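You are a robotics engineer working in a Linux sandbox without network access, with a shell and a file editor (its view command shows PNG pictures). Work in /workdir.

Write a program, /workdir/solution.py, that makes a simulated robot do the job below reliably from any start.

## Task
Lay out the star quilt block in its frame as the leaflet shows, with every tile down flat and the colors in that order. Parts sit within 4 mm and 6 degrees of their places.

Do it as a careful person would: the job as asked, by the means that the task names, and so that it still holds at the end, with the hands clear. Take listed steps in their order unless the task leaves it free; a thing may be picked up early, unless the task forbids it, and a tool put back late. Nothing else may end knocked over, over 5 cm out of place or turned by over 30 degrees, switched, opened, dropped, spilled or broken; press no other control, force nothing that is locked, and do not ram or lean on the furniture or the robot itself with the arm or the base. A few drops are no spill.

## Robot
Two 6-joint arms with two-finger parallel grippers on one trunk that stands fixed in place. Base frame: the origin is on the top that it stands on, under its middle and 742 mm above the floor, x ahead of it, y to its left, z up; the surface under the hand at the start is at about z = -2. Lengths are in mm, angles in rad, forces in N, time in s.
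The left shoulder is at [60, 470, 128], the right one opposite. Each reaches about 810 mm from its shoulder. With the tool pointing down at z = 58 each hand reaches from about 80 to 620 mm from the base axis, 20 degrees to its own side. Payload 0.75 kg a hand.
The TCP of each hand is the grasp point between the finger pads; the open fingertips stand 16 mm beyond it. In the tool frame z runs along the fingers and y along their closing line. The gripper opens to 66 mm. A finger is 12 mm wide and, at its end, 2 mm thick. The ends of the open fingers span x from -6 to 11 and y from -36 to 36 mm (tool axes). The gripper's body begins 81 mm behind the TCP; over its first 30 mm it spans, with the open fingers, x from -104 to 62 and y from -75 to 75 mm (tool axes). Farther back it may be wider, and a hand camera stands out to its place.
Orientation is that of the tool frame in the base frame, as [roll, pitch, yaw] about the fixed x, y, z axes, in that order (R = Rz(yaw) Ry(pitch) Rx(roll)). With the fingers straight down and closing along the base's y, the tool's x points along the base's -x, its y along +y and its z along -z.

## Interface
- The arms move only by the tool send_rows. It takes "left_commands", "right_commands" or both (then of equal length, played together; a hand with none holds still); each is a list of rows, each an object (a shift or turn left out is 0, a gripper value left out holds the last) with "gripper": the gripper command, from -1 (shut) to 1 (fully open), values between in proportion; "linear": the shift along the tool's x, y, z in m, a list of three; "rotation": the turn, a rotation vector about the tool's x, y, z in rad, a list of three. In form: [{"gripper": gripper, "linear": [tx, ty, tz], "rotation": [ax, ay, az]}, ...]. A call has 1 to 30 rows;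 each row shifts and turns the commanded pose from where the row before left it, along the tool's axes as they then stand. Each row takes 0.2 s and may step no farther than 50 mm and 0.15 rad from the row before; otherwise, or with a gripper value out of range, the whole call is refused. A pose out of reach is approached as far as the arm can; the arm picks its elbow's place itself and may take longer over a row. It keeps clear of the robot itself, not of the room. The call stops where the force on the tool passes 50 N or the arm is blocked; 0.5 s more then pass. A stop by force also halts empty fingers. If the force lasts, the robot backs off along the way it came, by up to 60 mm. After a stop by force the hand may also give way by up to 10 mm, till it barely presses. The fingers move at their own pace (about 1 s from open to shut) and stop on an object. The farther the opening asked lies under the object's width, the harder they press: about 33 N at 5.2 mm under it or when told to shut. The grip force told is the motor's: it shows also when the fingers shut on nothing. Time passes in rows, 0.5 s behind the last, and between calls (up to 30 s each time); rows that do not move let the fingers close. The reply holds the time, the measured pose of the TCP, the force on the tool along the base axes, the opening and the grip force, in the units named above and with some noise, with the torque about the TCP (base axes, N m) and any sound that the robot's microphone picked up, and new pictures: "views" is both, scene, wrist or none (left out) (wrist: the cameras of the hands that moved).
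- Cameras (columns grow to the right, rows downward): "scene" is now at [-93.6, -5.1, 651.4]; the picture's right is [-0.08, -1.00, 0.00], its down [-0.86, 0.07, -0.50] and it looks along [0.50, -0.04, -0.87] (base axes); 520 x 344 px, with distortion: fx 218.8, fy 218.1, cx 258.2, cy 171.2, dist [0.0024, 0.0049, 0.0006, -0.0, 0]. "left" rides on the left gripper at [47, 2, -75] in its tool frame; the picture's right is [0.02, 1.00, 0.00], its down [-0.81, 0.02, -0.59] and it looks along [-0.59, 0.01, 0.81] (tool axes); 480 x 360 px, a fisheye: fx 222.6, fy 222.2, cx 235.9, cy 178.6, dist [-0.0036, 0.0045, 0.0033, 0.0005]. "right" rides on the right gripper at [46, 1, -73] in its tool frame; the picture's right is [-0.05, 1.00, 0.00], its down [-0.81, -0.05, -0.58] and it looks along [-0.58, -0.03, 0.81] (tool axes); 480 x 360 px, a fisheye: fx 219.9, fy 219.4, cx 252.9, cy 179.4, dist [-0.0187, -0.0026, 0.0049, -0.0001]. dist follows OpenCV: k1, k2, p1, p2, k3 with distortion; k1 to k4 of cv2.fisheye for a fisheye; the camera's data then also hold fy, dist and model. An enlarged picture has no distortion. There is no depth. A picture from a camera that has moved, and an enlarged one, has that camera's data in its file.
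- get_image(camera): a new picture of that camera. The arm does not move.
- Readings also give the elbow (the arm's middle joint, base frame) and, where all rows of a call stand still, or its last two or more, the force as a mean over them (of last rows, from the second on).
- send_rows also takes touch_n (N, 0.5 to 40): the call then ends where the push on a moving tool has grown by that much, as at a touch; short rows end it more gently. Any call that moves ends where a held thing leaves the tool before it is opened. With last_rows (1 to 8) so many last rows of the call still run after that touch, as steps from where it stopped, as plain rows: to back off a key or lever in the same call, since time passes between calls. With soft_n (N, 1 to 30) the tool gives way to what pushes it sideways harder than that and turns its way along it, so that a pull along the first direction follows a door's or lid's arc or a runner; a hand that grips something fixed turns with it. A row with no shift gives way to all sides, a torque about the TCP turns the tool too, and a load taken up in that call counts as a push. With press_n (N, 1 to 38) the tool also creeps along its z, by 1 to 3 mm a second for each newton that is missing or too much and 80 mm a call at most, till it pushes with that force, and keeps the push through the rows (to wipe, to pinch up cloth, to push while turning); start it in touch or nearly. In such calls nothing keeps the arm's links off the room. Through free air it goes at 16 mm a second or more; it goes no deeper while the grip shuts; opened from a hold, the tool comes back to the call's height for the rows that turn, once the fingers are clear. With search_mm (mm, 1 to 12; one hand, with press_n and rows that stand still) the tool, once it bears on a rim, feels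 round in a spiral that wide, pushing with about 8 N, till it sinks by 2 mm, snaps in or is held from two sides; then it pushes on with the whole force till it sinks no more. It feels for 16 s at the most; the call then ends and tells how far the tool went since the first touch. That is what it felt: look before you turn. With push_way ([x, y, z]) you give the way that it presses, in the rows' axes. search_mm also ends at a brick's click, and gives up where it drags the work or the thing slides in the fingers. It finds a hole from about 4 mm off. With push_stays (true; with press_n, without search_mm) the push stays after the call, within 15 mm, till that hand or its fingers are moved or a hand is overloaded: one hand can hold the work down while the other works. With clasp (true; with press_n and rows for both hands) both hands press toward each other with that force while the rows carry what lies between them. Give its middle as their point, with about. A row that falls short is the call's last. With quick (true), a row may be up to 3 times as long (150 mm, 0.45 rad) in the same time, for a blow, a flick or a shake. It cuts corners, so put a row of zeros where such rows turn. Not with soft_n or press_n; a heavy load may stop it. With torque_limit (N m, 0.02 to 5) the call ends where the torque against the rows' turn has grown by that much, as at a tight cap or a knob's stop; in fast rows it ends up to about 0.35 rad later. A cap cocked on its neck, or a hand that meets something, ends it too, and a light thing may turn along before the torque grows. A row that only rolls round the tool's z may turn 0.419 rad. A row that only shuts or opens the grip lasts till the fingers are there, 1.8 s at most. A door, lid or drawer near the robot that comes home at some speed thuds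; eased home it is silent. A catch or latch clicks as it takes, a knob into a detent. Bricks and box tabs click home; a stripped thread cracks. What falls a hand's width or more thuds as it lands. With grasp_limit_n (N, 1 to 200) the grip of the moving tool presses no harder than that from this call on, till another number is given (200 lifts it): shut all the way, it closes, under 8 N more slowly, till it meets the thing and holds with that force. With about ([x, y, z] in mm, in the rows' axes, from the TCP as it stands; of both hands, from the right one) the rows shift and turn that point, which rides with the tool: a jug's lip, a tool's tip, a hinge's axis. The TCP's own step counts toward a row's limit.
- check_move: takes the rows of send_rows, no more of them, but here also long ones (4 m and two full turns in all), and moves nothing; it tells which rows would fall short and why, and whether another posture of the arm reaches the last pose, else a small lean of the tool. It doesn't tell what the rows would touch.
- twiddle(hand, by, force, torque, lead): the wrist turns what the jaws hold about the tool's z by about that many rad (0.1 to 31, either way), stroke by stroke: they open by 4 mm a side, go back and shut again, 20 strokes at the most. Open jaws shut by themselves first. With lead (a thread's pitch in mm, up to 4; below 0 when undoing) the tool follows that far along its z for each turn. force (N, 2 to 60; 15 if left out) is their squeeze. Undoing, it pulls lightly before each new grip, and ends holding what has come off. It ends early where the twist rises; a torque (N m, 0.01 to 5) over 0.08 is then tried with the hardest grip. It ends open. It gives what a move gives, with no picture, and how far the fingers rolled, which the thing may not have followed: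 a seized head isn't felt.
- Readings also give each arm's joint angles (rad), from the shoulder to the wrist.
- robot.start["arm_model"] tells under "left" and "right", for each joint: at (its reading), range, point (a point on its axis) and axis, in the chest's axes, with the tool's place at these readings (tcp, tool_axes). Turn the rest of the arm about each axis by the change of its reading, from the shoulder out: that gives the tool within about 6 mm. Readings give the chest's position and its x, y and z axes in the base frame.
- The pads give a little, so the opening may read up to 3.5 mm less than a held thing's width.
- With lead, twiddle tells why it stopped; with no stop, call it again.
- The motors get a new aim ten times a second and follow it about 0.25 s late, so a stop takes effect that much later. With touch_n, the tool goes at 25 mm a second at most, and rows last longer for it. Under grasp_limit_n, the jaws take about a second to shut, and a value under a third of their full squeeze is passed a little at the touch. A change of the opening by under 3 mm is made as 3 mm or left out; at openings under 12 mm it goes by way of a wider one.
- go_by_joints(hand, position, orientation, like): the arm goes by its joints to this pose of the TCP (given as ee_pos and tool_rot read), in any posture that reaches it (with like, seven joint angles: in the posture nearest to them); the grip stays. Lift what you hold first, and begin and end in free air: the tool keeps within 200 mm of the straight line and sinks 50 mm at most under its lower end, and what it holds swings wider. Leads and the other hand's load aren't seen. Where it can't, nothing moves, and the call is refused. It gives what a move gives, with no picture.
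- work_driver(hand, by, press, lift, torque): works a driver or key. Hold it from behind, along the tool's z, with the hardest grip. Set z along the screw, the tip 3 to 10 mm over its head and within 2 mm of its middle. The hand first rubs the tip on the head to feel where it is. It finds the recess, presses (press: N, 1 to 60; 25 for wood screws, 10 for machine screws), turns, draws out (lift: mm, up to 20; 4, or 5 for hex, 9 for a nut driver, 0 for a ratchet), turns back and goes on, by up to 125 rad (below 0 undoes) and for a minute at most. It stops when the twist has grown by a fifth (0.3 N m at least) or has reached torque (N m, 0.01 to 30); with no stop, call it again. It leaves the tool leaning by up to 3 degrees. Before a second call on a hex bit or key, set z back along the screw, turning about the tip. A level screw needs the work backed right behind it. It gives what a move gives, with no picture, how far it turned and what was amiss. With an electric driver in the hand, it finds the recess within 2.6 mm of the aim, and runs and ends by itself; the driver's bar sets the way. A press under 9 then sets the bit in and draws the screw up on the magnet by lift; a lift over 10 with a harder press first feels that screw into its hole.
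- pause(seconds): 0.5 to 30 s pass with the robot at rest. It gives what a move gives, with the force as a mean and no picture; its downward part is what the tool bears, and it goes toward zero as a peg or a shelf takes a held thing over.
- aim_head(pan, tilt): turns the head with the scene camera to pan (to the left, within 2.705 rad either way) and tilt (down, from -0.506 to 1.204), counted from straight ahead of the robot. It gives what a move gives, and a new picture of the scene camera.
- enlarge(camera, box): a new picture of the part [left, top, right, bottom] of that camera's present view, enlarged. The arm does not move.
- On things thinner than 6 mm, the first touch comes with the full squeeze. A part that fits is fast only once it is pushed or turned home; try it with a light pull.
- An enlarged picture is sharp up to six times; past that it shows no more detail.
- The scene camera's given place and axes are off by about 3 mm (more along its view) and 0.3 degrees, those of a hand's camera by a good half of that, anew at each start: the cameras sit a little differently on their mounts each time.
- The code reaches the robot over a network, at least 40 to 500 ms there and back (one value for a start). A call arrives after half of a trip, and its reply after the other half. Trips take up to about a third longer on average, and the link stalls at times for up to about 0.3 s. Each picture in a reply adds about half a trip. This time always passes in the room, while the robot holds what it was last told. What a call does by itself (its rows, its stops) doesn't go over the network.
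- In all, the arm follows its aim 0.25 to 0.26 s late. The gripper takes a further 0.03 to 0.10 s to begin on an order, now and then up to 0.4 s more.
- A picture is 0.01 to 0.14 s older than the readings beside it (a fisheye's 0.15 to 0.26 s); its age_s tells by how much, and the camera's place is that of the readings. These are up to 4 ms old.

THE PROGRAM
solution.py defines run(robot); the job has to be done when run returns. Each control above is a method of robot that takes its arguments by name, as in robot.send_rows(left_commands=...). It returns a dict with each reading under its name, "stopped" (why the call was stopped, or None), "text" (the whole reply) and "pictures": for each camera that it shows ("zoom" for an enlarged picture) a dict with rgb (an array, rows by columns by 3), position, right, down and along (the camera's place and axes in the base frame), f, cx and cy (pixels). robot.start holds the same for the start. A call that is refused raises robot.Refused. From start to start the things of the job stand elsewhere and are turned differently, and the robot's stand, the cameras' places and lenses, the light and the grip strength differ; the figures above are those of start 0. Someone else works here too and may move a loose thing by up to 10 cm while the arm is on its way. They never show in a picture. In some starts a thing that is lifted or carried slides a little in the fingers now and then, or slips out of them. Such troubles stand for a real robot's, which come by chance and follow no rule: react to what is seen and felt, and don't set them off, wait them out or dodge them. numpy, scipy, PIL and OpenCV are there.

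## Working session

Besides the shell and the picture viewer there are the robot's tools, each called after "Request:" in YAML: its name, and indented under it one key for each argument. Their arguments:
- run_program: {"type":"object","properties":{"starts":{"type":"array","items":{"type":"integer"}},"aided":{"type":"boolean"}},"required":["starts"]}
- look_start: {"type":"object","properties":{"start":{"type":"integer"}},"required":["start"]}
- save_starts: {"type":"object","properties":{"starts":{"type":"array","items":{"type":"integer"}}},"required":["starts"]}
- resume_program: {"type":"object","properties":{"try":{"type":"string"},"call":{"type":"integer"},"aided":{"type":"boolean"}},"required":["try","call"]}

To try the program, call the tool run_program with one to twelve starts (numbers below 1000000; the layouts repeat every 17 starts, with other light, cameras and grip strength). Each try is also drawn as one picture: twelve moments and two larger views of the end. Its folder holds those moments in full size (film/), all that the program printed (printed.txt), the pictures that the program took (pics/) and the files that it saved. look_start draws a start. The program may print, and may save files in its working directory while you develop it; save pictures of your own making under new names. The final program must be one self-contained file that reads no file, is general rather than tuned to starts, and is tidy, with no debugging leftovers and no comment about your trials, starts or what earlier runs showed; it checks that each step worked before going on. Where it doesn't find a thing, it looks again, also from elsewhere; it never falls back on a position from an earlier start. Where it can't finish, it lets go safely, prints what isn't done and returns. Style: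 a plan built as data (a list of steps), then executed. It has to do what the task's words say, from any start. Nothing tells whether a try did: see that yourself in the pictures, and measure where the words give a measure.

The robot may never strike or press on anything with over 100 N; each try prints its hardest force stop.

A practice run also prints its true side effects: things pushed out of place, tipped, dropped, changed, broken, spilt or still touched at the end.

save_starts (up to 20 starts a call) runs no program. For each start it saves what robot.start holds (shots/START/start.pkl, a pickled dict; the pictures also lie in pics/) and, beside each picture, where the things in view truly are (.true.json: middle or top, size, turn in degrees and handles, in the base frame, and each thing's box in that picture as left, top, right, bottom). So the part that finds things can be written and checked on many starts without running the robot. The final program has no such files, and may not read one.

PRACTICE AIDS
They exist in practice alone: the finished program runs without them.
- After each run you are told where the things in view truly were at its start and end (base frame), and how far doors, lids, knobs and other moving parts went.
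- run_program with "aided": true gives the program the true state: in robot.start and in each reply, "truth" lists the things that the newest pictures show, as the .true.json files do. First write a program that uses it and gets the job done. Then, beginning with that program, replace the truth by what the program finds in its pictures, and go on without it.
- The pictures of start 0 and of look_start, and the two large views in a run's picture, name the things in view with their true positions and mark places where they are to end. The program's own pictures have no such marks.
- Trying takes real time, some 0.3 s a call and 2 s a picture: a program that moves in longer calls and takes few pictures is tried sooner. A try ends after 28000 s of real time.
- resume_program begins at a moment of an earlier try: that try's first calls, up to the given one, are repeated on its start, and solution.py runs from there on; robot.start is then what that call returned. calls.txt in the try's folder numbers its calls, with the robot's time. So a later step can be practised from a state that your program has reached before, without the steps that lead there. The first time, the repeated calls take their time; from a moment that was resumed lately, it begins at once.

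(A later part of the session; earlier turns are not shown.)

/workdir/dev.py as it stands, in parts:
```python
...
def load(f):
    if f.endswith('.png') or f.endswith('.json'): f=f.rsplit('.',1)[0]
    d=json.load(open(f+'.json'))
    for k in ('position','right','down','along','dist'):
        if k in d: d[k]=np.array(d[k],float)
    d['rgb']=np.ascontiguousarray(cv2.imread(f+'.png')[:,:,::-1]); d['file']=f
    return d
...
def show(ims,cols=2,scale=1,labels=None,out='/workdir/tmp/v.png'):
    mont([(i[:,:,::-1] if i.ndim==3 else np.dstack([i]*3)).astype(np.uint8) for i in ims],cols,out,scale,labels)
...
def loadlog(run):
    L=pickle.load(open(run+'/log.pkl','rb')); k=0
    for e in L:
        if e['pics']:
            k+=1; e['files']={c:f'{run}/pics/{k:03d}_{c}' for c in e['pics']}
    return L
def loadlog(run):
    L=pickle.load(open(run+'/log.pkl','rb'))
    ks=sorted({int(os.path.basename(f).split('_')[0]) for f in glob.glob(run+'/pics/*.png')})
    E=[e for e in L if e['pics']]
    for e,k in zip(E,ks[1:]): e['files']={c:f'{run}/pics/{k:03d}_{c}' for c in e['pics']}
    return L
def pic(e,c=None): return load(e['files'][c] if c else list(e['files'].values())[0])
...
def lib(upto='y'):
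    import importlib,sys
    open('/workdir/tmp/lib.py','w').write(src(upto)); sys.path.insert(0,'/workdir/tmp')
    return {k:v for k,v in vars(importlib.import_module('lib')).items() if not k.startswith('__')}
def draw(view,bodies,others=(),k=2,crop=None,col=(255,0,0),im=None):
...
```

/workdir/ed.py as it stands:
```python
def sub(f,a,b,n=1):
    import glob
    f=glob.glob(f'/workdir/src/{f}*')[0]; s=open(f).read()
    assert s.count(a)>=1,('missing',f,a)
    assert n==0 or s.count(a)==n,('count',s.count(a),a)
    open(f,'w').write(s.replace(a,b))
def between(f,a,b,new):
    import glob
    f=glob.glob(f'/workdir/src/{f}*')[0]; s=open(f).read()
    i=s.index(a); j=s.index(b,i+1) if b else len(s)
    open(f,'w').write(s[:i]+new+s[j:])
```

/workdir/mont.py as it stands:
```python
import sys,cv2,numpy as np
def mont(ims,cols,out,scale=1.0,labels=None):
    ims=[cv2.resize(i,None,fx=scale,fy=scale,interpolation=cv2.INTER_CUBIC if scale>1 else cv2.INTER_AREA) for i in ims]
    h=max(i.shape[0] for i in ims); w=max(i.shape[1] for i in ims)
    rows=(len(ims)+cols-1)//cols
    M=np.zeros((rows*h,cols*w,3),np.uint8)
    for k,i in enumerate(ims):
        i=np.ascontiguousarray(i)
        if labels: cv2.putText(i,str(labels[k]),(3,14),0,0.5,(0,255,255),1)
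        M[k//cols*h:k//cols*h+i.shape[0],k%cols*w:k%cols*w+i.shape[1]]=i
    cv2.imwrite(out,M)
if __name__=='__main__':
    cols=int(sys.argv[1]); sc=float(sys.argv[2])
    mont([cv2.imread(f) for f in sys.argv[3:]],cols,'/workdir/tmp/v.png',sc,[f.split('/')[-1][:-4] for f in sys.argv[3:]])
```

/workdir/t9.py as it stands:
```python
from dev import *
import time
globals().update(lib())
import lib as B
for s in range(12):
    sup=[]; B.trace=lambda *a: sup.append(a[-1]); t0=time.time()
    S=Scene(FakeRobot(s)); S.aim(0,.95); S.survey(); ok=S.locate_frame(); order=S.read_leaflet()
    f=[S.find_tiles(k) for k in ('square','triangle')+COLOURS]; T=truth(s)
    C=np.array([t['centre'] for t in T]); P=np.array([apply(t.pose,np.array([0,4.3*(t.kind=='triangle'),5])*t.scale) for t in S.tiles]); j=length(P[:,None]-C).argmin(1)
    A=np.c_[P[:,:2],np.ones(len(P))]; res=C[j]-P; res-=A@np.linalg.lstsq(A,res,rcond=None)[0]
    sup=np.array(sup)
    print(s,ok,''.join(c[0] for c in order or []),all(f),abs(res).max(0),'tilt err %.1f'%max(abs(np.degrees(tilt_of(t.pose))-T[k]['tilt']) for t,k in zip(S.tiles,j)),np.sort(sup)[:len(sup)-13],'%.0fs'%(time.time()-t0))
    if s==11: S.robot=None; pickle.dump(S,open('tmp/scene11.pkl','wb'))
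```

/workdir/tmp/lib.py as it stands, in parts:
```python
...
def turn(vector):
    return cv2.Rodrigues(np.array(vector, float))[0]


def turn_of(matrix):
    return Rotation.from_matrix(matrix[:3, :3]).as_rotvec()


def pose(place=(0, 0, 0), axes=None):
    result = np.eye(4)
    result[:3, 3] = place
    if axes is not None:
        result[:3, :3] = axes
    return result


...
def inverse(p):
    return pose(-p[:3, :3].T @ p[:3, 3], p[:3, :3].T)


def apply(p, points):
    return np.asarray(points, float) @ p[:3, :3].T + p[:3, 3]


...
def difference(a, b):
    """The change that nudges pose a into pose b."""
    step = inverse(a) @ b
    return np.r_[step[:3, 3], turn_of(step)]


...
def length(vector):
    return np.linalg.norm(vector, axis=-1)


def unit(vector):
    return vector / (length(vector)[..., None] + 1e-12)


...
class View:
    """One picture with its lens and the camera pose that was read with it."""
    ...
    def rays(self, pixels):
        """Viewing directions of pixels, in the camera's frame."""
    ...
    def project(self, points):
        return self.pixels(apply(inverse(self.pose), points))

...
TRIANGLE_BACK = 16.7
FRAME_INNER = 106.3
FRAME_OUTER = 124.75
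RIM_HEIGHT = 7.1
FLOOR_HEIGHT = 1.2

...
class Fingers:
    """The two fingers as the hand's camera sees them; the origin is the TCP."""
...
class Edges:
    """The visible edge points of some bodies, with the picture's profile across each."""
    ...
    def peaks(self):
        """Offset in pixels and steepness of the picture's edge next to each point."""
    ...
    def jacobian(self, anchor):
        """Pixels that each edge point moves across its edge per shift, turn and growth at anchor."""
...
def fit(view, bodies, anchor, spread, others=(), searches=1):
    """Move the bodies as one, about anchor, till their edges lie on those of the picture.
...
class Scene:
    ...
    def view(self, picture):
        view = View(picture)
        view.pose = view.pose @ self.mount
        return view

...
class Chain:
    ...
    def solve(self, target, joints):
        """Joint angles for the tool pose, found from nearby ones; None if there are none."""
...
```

View /workdir/tmp/v.png

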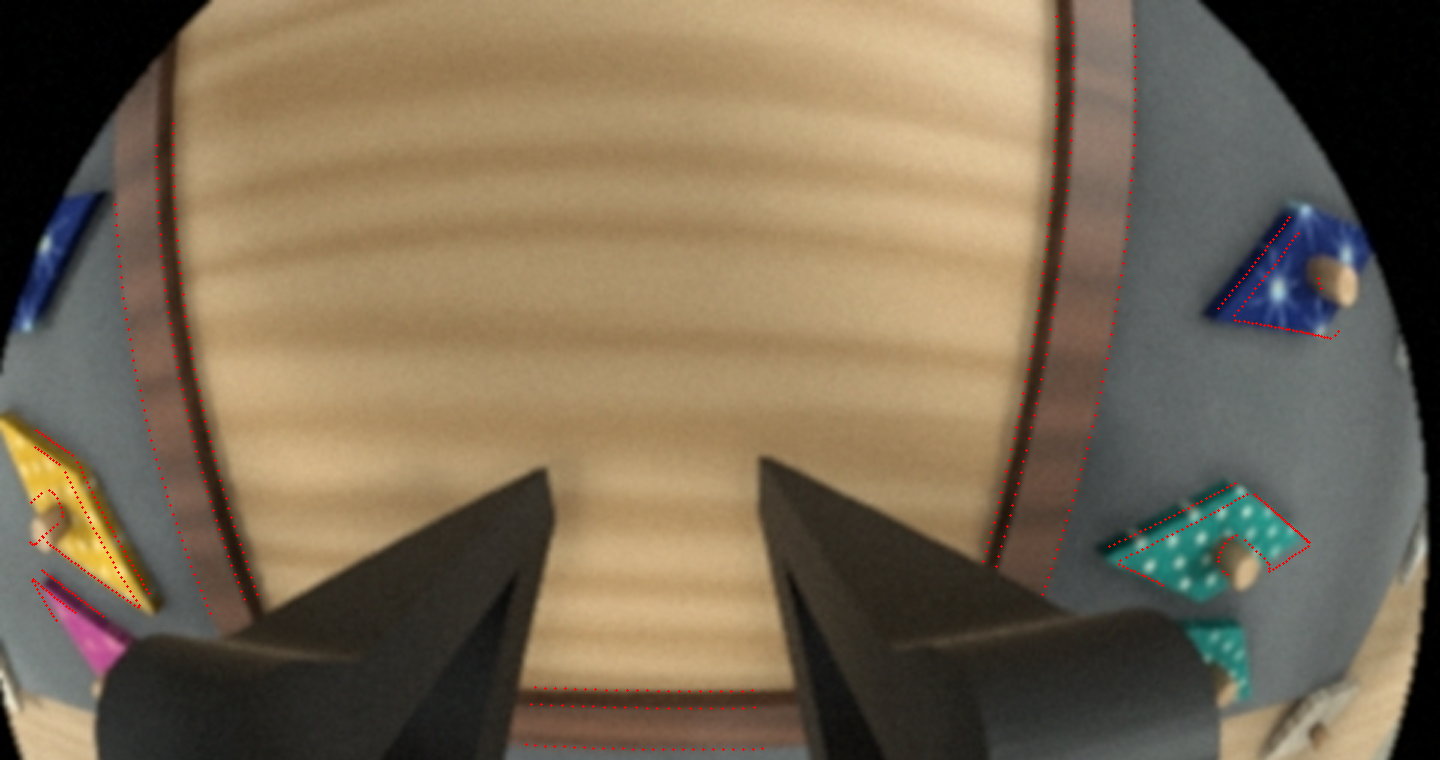

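```bash
cd /workdir && export OMP_NUM_THREADS=1; cat > t17.py <<'E'
from dev import *
import sys,copy
globals().update(lib())
np.set_printoptions(precision=3)
S=pickle.load(open('tmp/scene11.pkl','rb')); O={e['n']:e for e in pickle.load(open('tmp/w11.pkl','rb'))}
L=loadlog('runs/005_start11')
v=S.view(pic(L[3])); r=fit(v,[S.frame],S.frame.pose,(4,4,0,0,0,.02)); print('scene 005',r.support,difference(S.frame.pose,r.motion@S.frame.pose))
im=draw(v,[S.frame]+S.tiles,k=2.5)
show([im],1)
print(open('runs/005_start11/pics/109_right.json').read())
E
python3 t17.py
```

```text
scene 005 0.8531667900250653 [-0.113  0.083  0.    -0.     0.     0.   ]
{"position": [322.9, -11.0, 152.8], "right": [0.033, 0.9994, -0.0077], "down": [0.8451, -0.0238, 0.534], "along": [0.5335, -0.0241, -0.8454], "f": 226.8, "cx": 234.6, "cy": 174.9, "fy": 226.3, "dist": [-0.0283, -0.0169, 0.0042, -0.0005], "model": "fisheye", "age_s": 0.203}
```

View /workdir/tmp/v.png

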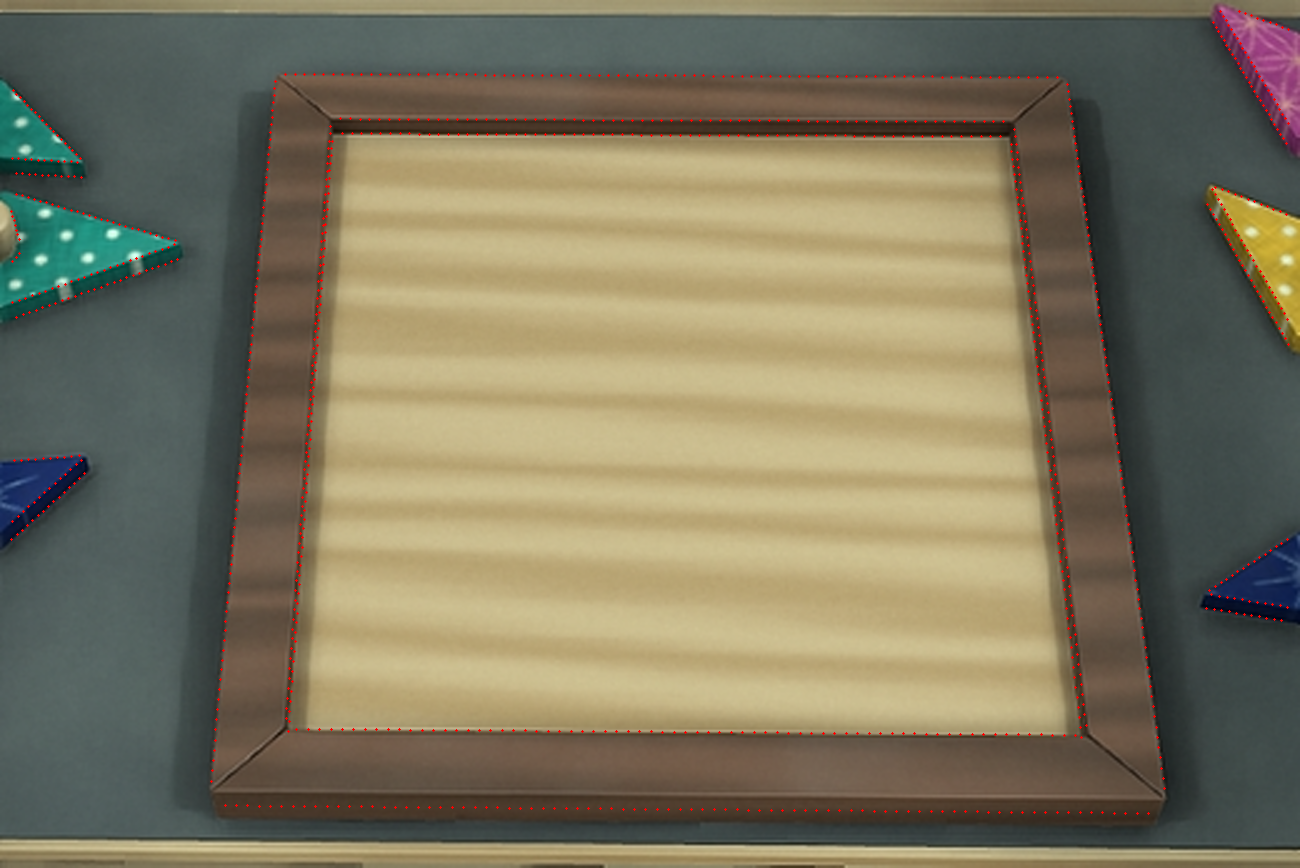

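```bash
cd /workdir && export OMP_NUM_THREADS=1; cat > t17.py <<'E'
from dev import *
import sys,copy
globals().update(lib())
np.set_printoptions(precision=3)
for s in (11,0,1,2,3):
  for h in ('left','right'):
    p=load(f'shots/{s}/pics/000_{h}.png'); m=np.uint8(cv2.GaussianBlur(p['rgb'].max(2),(0,0),1)>14)
    c=max(cv2.findContours(m,cv2.RETR_EXTERNAL,cv2.CHAIN_APPROX_NONE)[0],key=len)[:,0]
    c=c[(c>1).all(1)&(c[:,0]<478)&(c[:,1]<358)]
    v=View(p); r=v.rays(c); n=np.linalg.lstsq(r,np.ones(len(r)),rcond=None)[0]
    print(s,h,p['f'],p['cx'],p['cy'],np.hstack(cv2.fitEllipse(c)).round(1),np.degrees(unit(n)[:2]),np.degrees(np.arccos(1/length(n))),np.degrees(np.arccos(r@unit(n))).std())
E
python3 t17.py
cat > t16.py <<'E'
from dev import *
import sys,copy
globals().update(lib())
np.set_printoptions(precision=3)
S=pickle.load(open('tmp/scene11.pkl','rb')); O={e['n']:e for e in pickle.load(open('tmp/w11.pkl','rb'))}
class V2(View):
    K=np.zeros(11)
    def pixels(s,p):
        u=(View.pixels(s,p)-s.centre)/s.focal; x,y=u[...,0],u[...,1]; K=s.K; r2=x*x+y*y
        X=x*(1+K[0]+K[1]+K[5]*r2+K[6]*r2*r2)+K[2]*y+K[3]+2*K[7]*x*y+K[8]*(r2+2*x*x)+K[9]*r2
        Y=y*(1+K[0]-K[1]+K[5]*r2+K[6]*r2*r2)+K[2]*x+K[4]+2*K[8]*x*y+K[7]*(r2+2*y*y)+K[10]*r2
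        return np.stack([X,Y],-1)*s.focal+s.centre
sd=np.array([.02,.01,.02,.02,.02,.02,.01,.01,.01,1e-5,1e-5]); N=len(sd)
for ns in ([5,9,47]+list(range(68,78))+list(range(80,89)),range(91,112)):
    V=[]
    for n in ns:
        e=O[n]; v=V2(pic(e)); v.pose=e['W']@e['mount']; V.append((v,e))
    K=np.zeros(N)
    for it in range(12):
        H=np.diag(1/sd**2); g=-K/sd**2; sup=[]
        for v,e in V:
            v.K=K; W=v.pose@inverse(e['mount']); F=Fingers(e[e['h']+'_opening'],W)
            r=max([fit(v,[S.frame]+S.tiles,W,(3,3,3,.02,.02,.02),[F],k) for k in (0,1)],key=lambda r:r.count); v.pose=inverse(r.motion)@v.pose; sup.append(r.support); v.pose[:3,:3]=turn(turn_of(v.pose))
            W=v.pose@inverse(e['mount']); F.pose=W
            E=Edges(v,[S.frame]+S.tiles,[S.frame,F]+S.tiles); off,sl=E.peaks(); w=E.weights*sl**2/(sl**2+.04**2)/(1+(off/(2 if it<8 else 1))**2)**2
            Jp=E.jacobian(W)[:,:6]; Jk=[]
            for i in range(N):
                v.K=K+np.eye(N)[i]*sd[i]*.01; Jk.append(((v.project(E.points)-E.pixels)*E.normals).sum(1)/sd[i]/.01)
            v.K=K; Jk=np.array(Jk).T
            A=Jp.T@(Jp*w[:,None])+np.diag(1/np.array([5,5,5,.03,.03,.03])**2); Bm=Jp.T@(Jk*w[:,None]); 
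            H+=Jk.T@(Jk*w[:,None])-Bm.T@np.linalg.solve(A,Bm); g+=Jk.T@(w*off)-Bm.T@np.linalg.solve(A,Jp.T@(w*off))
        K=K+1.3*np.linalg.solve(H,g)
        if it%3==2: print(it,K*100,np.mean(sup).round(3),np.min(sup).round(2))
    print(np.sqrt(np.diag(np.linalg.inv(H)))*100)
    for v,e in V: e['W']=v.pose@inverse(e['mount'])
    for v,e in V[:12]: print(e['n'],(e['W']-e['T'])[:3,3].round(1),np.degrees(turn_of(e['W']@inverse(e['T']))).round(2))
E
python3 t16.py
```

```text
11 left 210.5 233.5 177.6 [232.9 176.9 465.8 484.7  94. ] [ 0.118 -0.047] 64.12326628996468 0.7841652115040317
11 right 226.8 234.6 174.9 [234.6 173.3 477.5 484.   88.1] [ 0.222 -0.382] 64.58302235618302 0.25374884892227567
0 left 222.6 235.9 178.6 [236.2 176.7 500.2 506.1  87.4] [ 0.202 -0.355] 64.27394512447913 0.20513620393970933
0 right 219.9 252.9 179.4 [253.  177.2 478.1 486.3  94.5] [ 0.082 -0.495] 64.266192114413 0.27977437779449044
1 left 230.3 227.3 182.5 [225.9 180.1 476.2 507.4  89.8] [ 0.251 -0.627] 64.04438117879259 1.7233051435810436
1 right 220.4 239.2 176.3 [239.2 174.5 503.6 505.9  98. ] [ 0.11  -0.313] 64.33209708068698 0.0902553767774377
2 left 231.3 242.2 189.7 [242.9 185.7 474.9 488.7  97.3] [ 0.306 -1.022] 63.97717459919103 0.7754674489865087
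2 right 231.4 236.5 180.6 [236.9 176.  472.9 495.8  93.5] [ 0.385 -1.451] 63.934378495522175 0.8401675715285141
3 left 220.4 232.6 177.0 [232.6 174.9 482.9 489.5  85.9] [ 0.188 -0.487] 64.31479097206854 0.20684077029223857
3 right 220.3 238.5 172.3 [236.6 166.9 454.4 524.3  86.7] [-0.481 -2.545] 63.289447097066265 2.0490041873533587
2 [-1.835  0.463  0.295 -1.346  0.482 -0.744  0.833 -0.176  0.433  0.    -0.   ] 0.815 0.7
5 [-1.927  0.522  0.313 -1.283  0.609 -0.87   0.854 -0.258  0.459  0.    -0.   ] 0.815 0.7
8 [-1.853  0.512  0.236 -0.82   0.52  -1.071  0.911 -0.258  0.378  0.    -0.   ] 0.814 0.7
11 [-1.815  0.483  0.161 -0.406  0.342 -1.19   0.942 -0.233  0.296  0.    -0.   ] 0.814 0.69
[0.362 0.062 0.057 0.278 0.315 0.369 0.219 0.085 0.061 0.001 0.001]
5 [ 1.9 -0.2 -7.7] [-0.33  2.44  0.81]
9 [ 7.  -1.4 -9.8] [-0.54  4.23  1.47]
47 [ 1.8 -2.7 -8.1] [0.2  2.81 1.27]
68 [  6.3  -1.6 -10. ] [-0.88  3.1   0.13]
69 [  5.9  -0.7 -10.4] [-0.73  2.58  0.16]
70 [  6.8  -0.4 -10.2] [-0.89  2.4   0.05]
71 [ 6.3  0.1 -4.4] [-1.27  1.53  0.14]
72 [ 7.2 -0.5 -3.7] [-1.23  2.2  -0.09]
73 [  6.3  -1.9 -10.4] [-0.72  3.14  0.19]
74 [  6.2  -1.2 -10.4] [-1.67  2.98 -0.05]
75 [  7.   -1.9 -10.1] [-1.76  2.7  -0.12]
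76 [ 6.2 -2.  -9.8] [-0.72  3.15  0.2 ]
2 [-0.478  0.62   0.249 -2.017  2.244 -0.762  0.146 -0.752  0.407 -0.     0.   ] 0.747 0.61
5 [-0.583  0.617  0.193 -1.803  2.343 -0.425 -0.156 -0.854  0.391 -0.    -0.   ] 0.747 0.6
8 [-0.164  0.585  0.156 -1.899  2.088 -0.884  0.013 -0.855  0.391 -0.     0.   ] 0.746 0.59
11 [ 0.011  0.586  0.126 -1.623  2.264 -1.16   0.164 -0.86   0.343 -0.     0.   ] 0.747 0.6
[0.34  0.06  0.056 0.248 0.276 0.372 0.246 0.099 0.064 0.001 0.001]
91 [ 2.3 -5.5 -0.3] [1.91 1.94 2.08]
92 [ 5.2 -6.7  0. ] [2.6  1.92 1.93]
93 [ 7.7 -4.2 -0.3] [2.68 2.14 1.78]
94 [ 7.1 -1.5 -0. ] [2.75 2.08 1.8 ]
95 [ 7.6 -4.4 -0.3] [2.67 2.06 1.8 ]
96 [ 2.7 -5.4 -0.1] [1.98 2.   2.01]
97 [ 0.1 -4.4  0.3] [2.45 2.18 1.94]
98 [ 1.2 -1.9  0.4] [2.61 2.53 1.94]
99 [ 2.2 -7.9  0.5] [2.94 2.07 1.98]
100 [ 4.4 -7.8  2.5] [3.04 2.96 2.59]
101 [ 3.  -6.1  6.5] [3.4  3.04 2.76]
102 [ 3.6 -6.1  1. ] [1.68 1.98 1.17]
```

```bash
cd /workdir && export OMP_NUM_THREADS=1; cat > t14.py <<'E'
from dev import *
import sys
globals().update(lib())
S=pickle.load(open('tmp/scene11.pkl','rb')); O={e['n']:e for e in pickle.load(open('tmp/w11.pkl','rb'))}
ims=[]
for n in map(int,sys.argv[1:]):
    e=O[n]; v=View(pic(e)); W=e['W']; v.pose=W@e['mount']
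    for sp in (1,.5,.2):
        r=fit(v,S.tiles,W,sp*np.array((5,5,5,.03,.03,.03)),[S.frame,Fingers(e[e['h']+'_opening'],W)],2); W=inverse(r.motion)@W; v.pose=W@e['mount']
    print(n,r.support,r.count,(W-e['T'])[:3,3].round(1),np.degrees(turn_of(W@inverse(e['T']))).round(2))
    ims.append(draw(v,[S.frame]+S.tiles,[Fingers(e[e['h']+'_opening'],W)],k=3)[:760])
show(ims[:1],1,1,sys.argv[1:])
E
python3 t14.py 104 91 96 5 81
```

```text
104 0.39671501429362227 177.74162928068952 [-8.2 11.1 14.9] [3.17 2.53 1.81]
91 0.8881858254779648 205.49056432716978 [-6.2 -4.6  4.8] [2.58 2.23 2.08]
96 0.8696892617804424 187.30953770673383 [-6.1 -4.5  5.2] [2.61 2.2  2.03]
5 0.8766772015535518 305.31855483527784 [-3.6  1.5 -0.1] [-1.41  2.75 -0.11]
81 0.861285619600466 414.3559783678506 [-4.6  1.6 -0. ] [-1.61  2.85  0.88]
```

View /workdir/tmp/v.png

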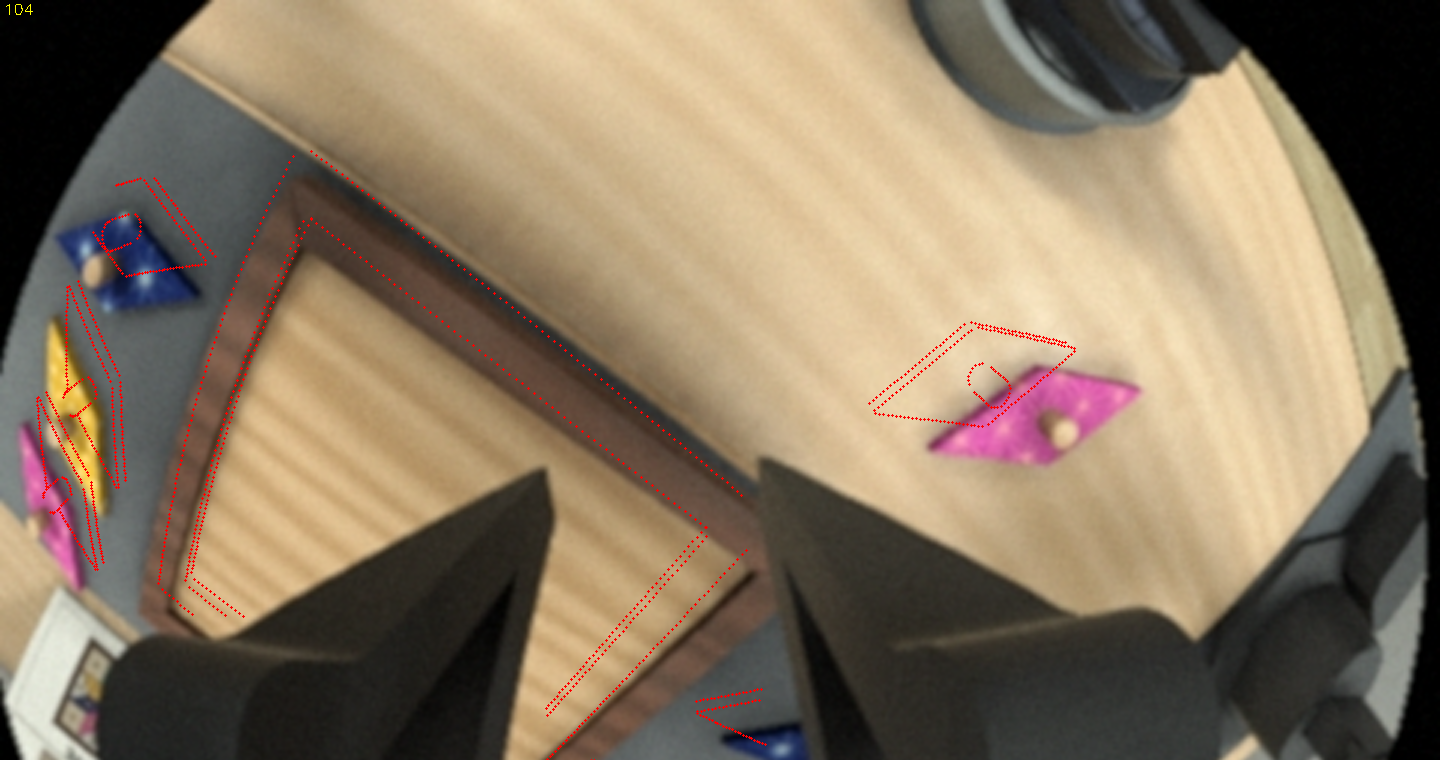

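```bash
cd /workdir && export OMP_NUM_THREADS=1; python3 - <<'E'
import json
d=json.load(open('shots/11/pics/000_scene.true.json')); print([k for k in d]); print({k:v for k,v in d.items() if k!='things'}); print(set(t['name'] for t in d['things']))
E
cat > t16.py <<'E'
from dev import *
import sys,copy
globals().update(lib())
import lib as B
np.set_printoptions(precision=2)
S=pickle.load(open('tmp/scene11.pkl','rb')); O={e['n']:e for e in pickle.load(open('tmp/w11.pkl','rb'))}
L=loadlog('runs/005_start11'); sv=S.view(pic(L[3])); eye=sv.pose[:3,3]
F0=S.frame.pose.copy(); sc=S.frame.scale
names='dx dy dz inner outer rim tilescale thick fl fr'.split()
def setk(K,v=None,h=None):
    B.FRAME_INNER=106.3+K[3]; B.FRAME_OUTER=124.75+K[4]; B.RIM_HEIGHT=7.1+K[5]; B.FLOOR_HEIGHT=(1.2+K[2])/sc; B.THICKNESS=7.3+K[7]
    S.frame.pose=pose(K[:3])@F0
    for t in S.tiles: t.scale=sc*(1+K[6]/100)
    if h: v.focal=v.f0*(1+K[8+(h=='right')]/100)
sd=np.array([5,5,10,3,3,3,2,1,1,1.]); N=len(sd)
K=np.zeros(N); K[:3]=(eye-F0[:3,3])*6.5/eye[2]; K[3:5]=-1.1
V=[]
for n in [5,9,47]+list(range(68,78))+list(range(80,89))+list(range(91,112)):
    e=O[n]; v=View(pic(e)); v.f0=v.focal; v.pose=e['W']@e['mount']; V.append((v,e))
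    if n<82 or 90<n<106: v.pose=pose(K[:3])@v.pose
for it in range(9):
    H=np.diag(1/sd**2); g=-K/sd**2; sup=[]
    for v,e in V+[(sv,None)]*3:
        h=e and e['h']; setk(K,v,h); oth=[]
        if e:
            W=v.pose@inverse(e['mount']); F=Fingers(e[e['h']+'_opening'],W)
            r=max([fit(v,[S.frame]+S.tiles,W,(3,3,3,.02,.02,.02),[F],k) for k in (0,1)],key=lambda r:r.count); v.pose=inverse(r.motion)@v.pose; sup.append(r.support); v.pose[:3,:3]=turn(turn_of(v.pose))
            W=v.pose@inverse(e['mount']); F.pose=W; oth=[F]
        A=np.diag(1/np.array([5,5,5,.03,.03,.03])**2); Bm=np.zeros((6,N)); gp=np.zeros(6)
        for b in [S.frame]+S.tiles:
            E=Edges(v,[b],[S.frame]+oth+S.tiles)
            if E.count<5: continue
            off,sl=E.peaks(); w=E.weights*sl**2/(sl**2+.04**2)/(1+(off/(1.5 if it<5 else .8))**2)**2
            loc=apply(inverse(b.pose),E.points)/b.scale; Jk=[]
            for i in range(N):
                d=np.eye(N)[i]*.01; l=loc.copy(); m=abs(loc[:,:2]).max(1)
                if b is S.frame:
                    l[:,:2]*=np.where(m<115,1+d[3]/m,1+d[4]/m)[:,None]; l[:,2]+=np.where(loc[:,2]>1,d[5],np.where(loc[:,2]<-.5,-d[2]/sc,0))
                else: l[:,2]-=d[7]*(loc[:,2]<-1)
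                setk(K+d,v,h); Jk.append(((v.project(apply(b.pose,l*b.scale))-E.pixels)*E.normals).sum(1)/.01)
            setk(K,v,h); Jk=np.array(Jk).T
            H+=Jk.T@(Jk*w[:,None]); g+=Jk.T@(w*off)
            if e: Jp=E.jacobian(W)[:,:6]; A+=Jp.T@(Jp*w[:,None]); Bm+=Jp.T@(Jk*w[:,None]); gp+=Jp.T@(w*off)
        H-=Bm.T@np.linalg.solve(A,Bm); g-=Bm.T@np.linalg.solve(A,gp)
    K=K+1.2*np.linalg.solve(H,g)
    print(it,K,np.mean(sup).round(3),np.min(sup).round(2))
print(names,np.sqrt(np.diag(np.linalg.inv(H))))
for (v,e),s in zip(V,sup): e['W']=v.pose@inverse(e['mount']); print(e['n'],'%.2f'%s,(e['W']-e['T'])[:3,3].round(1),np.degrees(turn_of(e['W']@inverse(e['T']))).round(2))
E
python3 t16.py
```

```text
['time_s', 'things']
{'time_s': 0.0}
{'diamond tile', 'square tile', 'triangle tile'}
0 [-5.43  0.44  7.74 -1.17 -1.59 -0.02  0.08 -0.02 -0.01 -0.15] 0.853 0.68
1 [-5.55  0.49  7.96 -1.16 -1.64  0.05  0.07 -0.   -0.12 -0.16] 0.881 0.68
2 [-5.58  0.51  7.99 -1.16 -1.65  0.06  0.06 -0.01 -0.14 -0.16] 0.883 0.68
3 [-5.58  0.51  7.99 -1.15 -1.65  0.06  0.06 -0.01 -0.14 -0.16] 0.883 0.68
4 [-5.58  0.51  7.99 -1.15 -1.65  0.06  0.06 -0.01 -0.14 -0.16] 0.883 0.68
5 [-5.57  0.51  8.01 -1.17 -1.65  0.02  0.14 -0.04 -0.18 -0.18] 0.883 0.68
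6 [-5.57  0.51  8.02 -1.17 -1.65  0.02  0.16 -0.05 -0.19 -0.18] 0.883 0.68
7 [-5.57  0.51  8.01 -1.17 -1.65  0.01  0.16 -0.05 -0.19 -0.18] 0.883 0.68
8 [-5.57  0.51  8.02 -1.17 -1.65  0.01  0.16 -0.05 -0.19 -0.18] 0.883 0.68
['dx', 'dy', 'dz', 'inner', 'outer', 'rim', 'tilescale', 'thick', 'fl', 'fr'] [0.04 0.02 0.07 0.02 0.03 0.04 0.09 0.05 0.07 0.06]
5 0.92 [-3.   1.7 -0.8] [-1.41  2.78 -0.02]
9 0.93 [-2.4  0.5 -1.4] [-1.69  2.61  0.72]
47 0.94 [-2.2  0.8 -1.5] [-1.71  2.59  0.72]
68 0.95 [-1.6  0.2 -1.1] [-1.66  2.6   0.05]
69 0.87 [-0.5  1.6 -1.3] [-1.53  2.62  0.  ]
70 0.91 [ 1.4  1.8 -1.1] [-1.47  2.75 -0.02]
71 0.93 [2.8 1.  4.1] [-1.41  2.45  0.14]
72 0.92 [1.9 1.7 5.3] [-1.76  2.58 -0.21]
73 0.96 [-1.3  0.1 -1.6] [-1.61  2.64  0.06]
74 0.92 [-1.4 -1.8 -1.1] [-1.68  2.43 -0.07]
75 0.92 [ 0.3 -3.2 -1.2] [-1.51  2.42  0.06]
76 0.95 [-1.3  0.1 -0.9] [-1.68  2.63  0.09]
77 0.89 [-3.8  1.9 -1.3] [-1.42  2.63  1.38]
80 0.88 [-3.4  1.6 -1.4] [-1.32  2.78  1.29]
81 0.85 [-3.9  1.6 -0.6] [-1.64  2.88  0.99]
82 0.84 [-6.5  1.6 -0.9] [-2.23  1.84  2.02]
83 0.82 [-6.4  0.2 -1.1] [-2.71  1.06  1.95]
84 0.85 [-5.8 -2.4 -3.6] [-3.21  0.79  1.79]
85 0.84 [-2.7  2.2 -0.6] [-2.84 -0.09  1.79]
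86 0.89 [-2.5  4.8  0.6] [-3.1  -0.02  1.19]
87 0.88 [-9.7  3.6 -1.9] [-0.42  2.81  1.94]
88 0.95 [-10.1  -0.6  -1.3] [-1.92  2.64  1.58]
91 0.93 [-5.6 -4.   4. ] [2.55 2.13 2.17]
92 0.92 [-4.1 -5.6  4.3] [2.46 2.11 2.13]
93 0.89 [-1.4 -6.1  4.1] [2.44 2.1  2.26]
94 0.93 [ 0.8 -3.7  3.9] [2.27 2.01 2.15]
95 0.89 [-1.2 -6.2  4. ] [2.43 2.1  2.27]
96 0.92 [-5.4 -3.9  4.3] [2.58 2.15 2.13]
97 0.89 [-5.5 -1.1  4.4] [2.67 2.16 2.12]
98 0.89 [-2.8  0.5  4.3] [2.65 2.17 2.08]
99 0.92 [-5.9 -3.6  4.3] [2.51 2.1  2.14]
100 0.86 [-5.1 -5.4  4.7] [2.18 2.62 2.69]
101 0.85 [-6.9 -3.8  8.6] [2.51 2.63 2.78]
102 0.81 [-4.9 -5.3  4.3] [2.31 2.11 1.42]
103 0.88 [-8.  -5.4  4.8] [1.75 2.6  1.21]
104 0.86 [-8.2 -6.   6. ] [1.8  2.91 2.15]
105 0.83 [-7.9 -6.1  4.5] [1.9  2.47 1.18]
106 0.83 [-8.5 -6.6  4. ] [2.11 2.19 1.16]
107 0.82 [-11.7  -8.    5.7] [1.6  3.13 1.51]
108 0.81 [-2.2 -7.   2.6] [2.53 0.24 1.17]
109 0.87 [-1.  -7.6  2.7] [2.58 0.16 1.2 ]
110 0.85 [-12.   -9.6   5.8] [0.57 3.22 1.36]
111 0.68 [-13.2  -6.    6.5] [0.96 2.93 1.32]
```

```bash
cd /workdir && export OMP_NUM_THREADS=1; cat > e1.py <<'E'
from ed import *
sub('b','FRAME_INNER = 106.3','FRAME_INNER = 105.05')
sub('b','FRAME_OUTER = 124.75','FRAME_OUTER = 123.0')
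sub('b','FLOOR_HEIGHT = 1.2','FLOOR_HEIGHT = 9.0')
E
python3 e1.py
sed -i 's/for s in range(12):/import sys\nfor s in map(int,sys.argv[1:]):/' t9.py; python3 t9.py 11 9; python3 t13.py | head -34 | cut -c1-150
```

```text
11 True npty True [0.48 0.4  0.38] tilt err 0.4 [0.76 0.77 0.77] 9s
9 True npty True [1.43 0.78 1.13] tilt err 1.4 [0.13 0.13 0.26 0.47 0.67 0.74 0.76] 13s
5 a 0.92 634 [ 55.66  52.85  26.39   0.06 102.16  55.43] [378.8   3.1 118.1] [-3.2  1.7 -0.3] [-1.38  2.73  0.01]
6 a 0.93 330 [55.67 51.52 40.69  0.09 90.26 55.41] [377.6   4.5  57. ] [-2.3  0.1  5.8] [-1.71  2.52  0.65]
7 still 0.93 296 [55.65 51.42 40.88  0.14 89.99 55.4 ] [377.8   4.2  56.9] [-2.6  0.4 -1.1] [-1.66  2.54  0.71]
9 step0 0.93 296 [55.65 51.42 40.88  0.14 89.99 55.4 ] [377.8   4.2  56.9] [-2.6  0.4 -1.1] [-1.65  2.53  0.71]
11 step0 0.93 296 [55.69 51.47 40.69  0.05 90.28 55.43] [377.6   4.5  57.5] [-2.9  0.1 -1.5] [-1.63  2.49  0.67]
13 step0 0.94 303 [55.66 51.53 40.53  0.14 90.43 55.4 ] [377.5   4.5  57.7] [-2.7  0.1 -1. ] [-1.67  2.49  0.67]
15 step0 0.93 315 [55.65 51.52 40.12  0.14 90.65 55.4 ] [378.    3.9  59.9] [-2.7  0.4 -0.8] [-1.64  2.49  0.64]
17 step0 0.93 315 [55.67 51.48 40.2   0.1  90.58 55.42] [378.    3.9  59.9] [-2.6  0.3 -0.9] [-1.67  2.48  0.65]
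19 step0 0.93 306 [55.69 51.38 40.41  0.07 90.1  55.44] [378.5   3.   59.7] [-2.9  0.7 -0.7] [-1.52  2.61  0.65]
21 step0 0.93 305 [55.69 51.38 40.41  0.07 90.1  55.44] [378.5   3.   59.7] [-2.6  0.3 -0.9] [-1.68  2.5   0.65]
23 step0 0.93 303 [55.63 51.56 40.39  0.16 90.21 55.38] [378.4   3.6  58.1] [-2.6  0.4 -1.1] [-1.69  2.51  0.66]
25 step0 0.93 296 [55.64 51.5  40.79  0.11 90.05 55.39] [378.    4.3  56.6] [-2.8  0.4 -0.8] [-1.64  2.49  0.68]
27 step0 0.93 294 [55.67 50.97 41.86  0.11 89.5  55.48] [376.9   5.3  56.3] [-1.6  0.  -0.8] [-1.69  2.47  0.7 ]
29 step1 0.90 224 [55.7  50.52 42.76  0.11 89.06 55.5 ] [376.    6.2  56.1] [ 4.3  0.5 -0.3] [-1.65  2.4   0.74]
31 step1 0.93 290 [55.7  50.42 42.77  0.11 89.15 55.5 ] [375.9   6.4  57. ] [-3.   0.2 -1.4] [-1.65  2.48  0.74]
33 step1 0.93 294 [55.69 50.16 43.46  0.11 88.72 55.49] [375.5   7.1  56. ] [-2.7  0.  -0.7] [-1.67  2.51  0.78]
35 step1 0.93 293 [55.69 49.95 43.83  0.11 88.55 55.49] [375.2   7.6  56.1] [-2.5  0.1 -1.4] [-1.67  2.56  0.79]
37 step1 0.93 286 [55.68 49.83 44.09  0.08 88.67 55.54] [374.6   8.7  56. ] [-2.9  0.4 -1.1] [-1.68  2.5   0.79]
39 step1 0.94 302 [55.71 49.98 43.41  0.02 89.1  55.57] [375.1   7.9  58.1] [-2.8  0.4 -1.5] [-1.65  2.51  0.74]
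41 step1 0.93 318 [55.68 49.9  42.94  0.07 89.26 55.55] [375.9   6.9  61.3] [-2.9  0.6 -1.3] [-1.63  2.49  0.71]
43 step1 0.93 326 [55.67 49.83 42.33  0.11 89.48 55.54] [376.8   5.6  65.1] [-3.1  0.6 -1.4] [-1.61  2.54  0.73]
45 step1 0.93 337 [55.67 49.87 42.15  0.11 89.61 55.54] [376.9   5.5  65.6] [-2.9  0.5 -1.2] [-1.64  2.5   0.71]
47 step1 0.93 359 [55.8  50.1  41.23  0.07 90.08 55.67] [376.8   3.6  68.2] [-2.4  0.7 -1.1] [-1.67  2.53  0.73]
49 step2 0.93 376 [55.85 50.13 40.92  0.13 90.26 55.73] [376.4   2.8  69.5] [-2.4  0.5 -0.8] [-1.65  2.54  0.65]
51 step2 0.94 379 [55.87 50.22 40.69  0.07 90.49 55.75] [376.4   2.9  69.8] [-2.4  0.4 -0.8] [-1.68  2.52  0.65]
53 step2 0.94 375 [55.83 50.22 40.58  0.16 90.67 55.71] [376.3   3.1  70.4] [-2.6  0.2 -1. ] [-1.68  2.51  0.66]
55 step2 0.93 370 [55.84 50.19 40.62  0.13 90.69 55.72] [376.2   3.3  70.4] [-3.   0.2 -1.1] [-1.67  2.5   0.67]
57 step2 0.93 369 [55.84 50.19 40.62  0.13 90.69 55.72] [376.2   3.3  70.4] [-6.2  0.2 -2.1] [-1.68  2.41  0.69]
59 step2 0.93 375 [55.86 50.18 40.64  0.07 90.57 55.74] [376.4   3.   70.4] [-2.6  0.3 -1. ] [-1.64  2.54  0.67]
61 step2 0.93 376 [55.84 50.14 40.72  0.13 90.44 55.72] [376.5   2.8  70.4] [-2.5  0.2 -1. ] [-1.68  2.52  0.66]
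63 step2 0.94 372 [55.89 50.2  40.65  0.04 90.38 55.77] [376.6   2.4  70.1] [-2.6  0.5 -0.7] [-1.67  2.55  0.68]
65 step2 0.94 379 [55.88 50.25 40.55  0.06 90.11 55.76] [377.4   1.4  70.2] [-2.6  0.7 -0.9] [-1.66  2.55  0.66]
67 step2 0.93 375 [55.83 50.22 40.66  0.19 89.84 55.71] [377.7   0.9  69.9] [-2.6  0.4 -0.7] [-1.67  2.53  0.68]
68 yaw 0.95 452 [ 56.65  60.25  19.78   0.09 101.58  56.43] [378.8 -14.9  77.5] [-1.6  0.2 -0.8] [-1.65  2.57  0.09]Exception ignored on flushing sys.stdout:
BrokenPipeError: [Errno 32] Broken pipe
```

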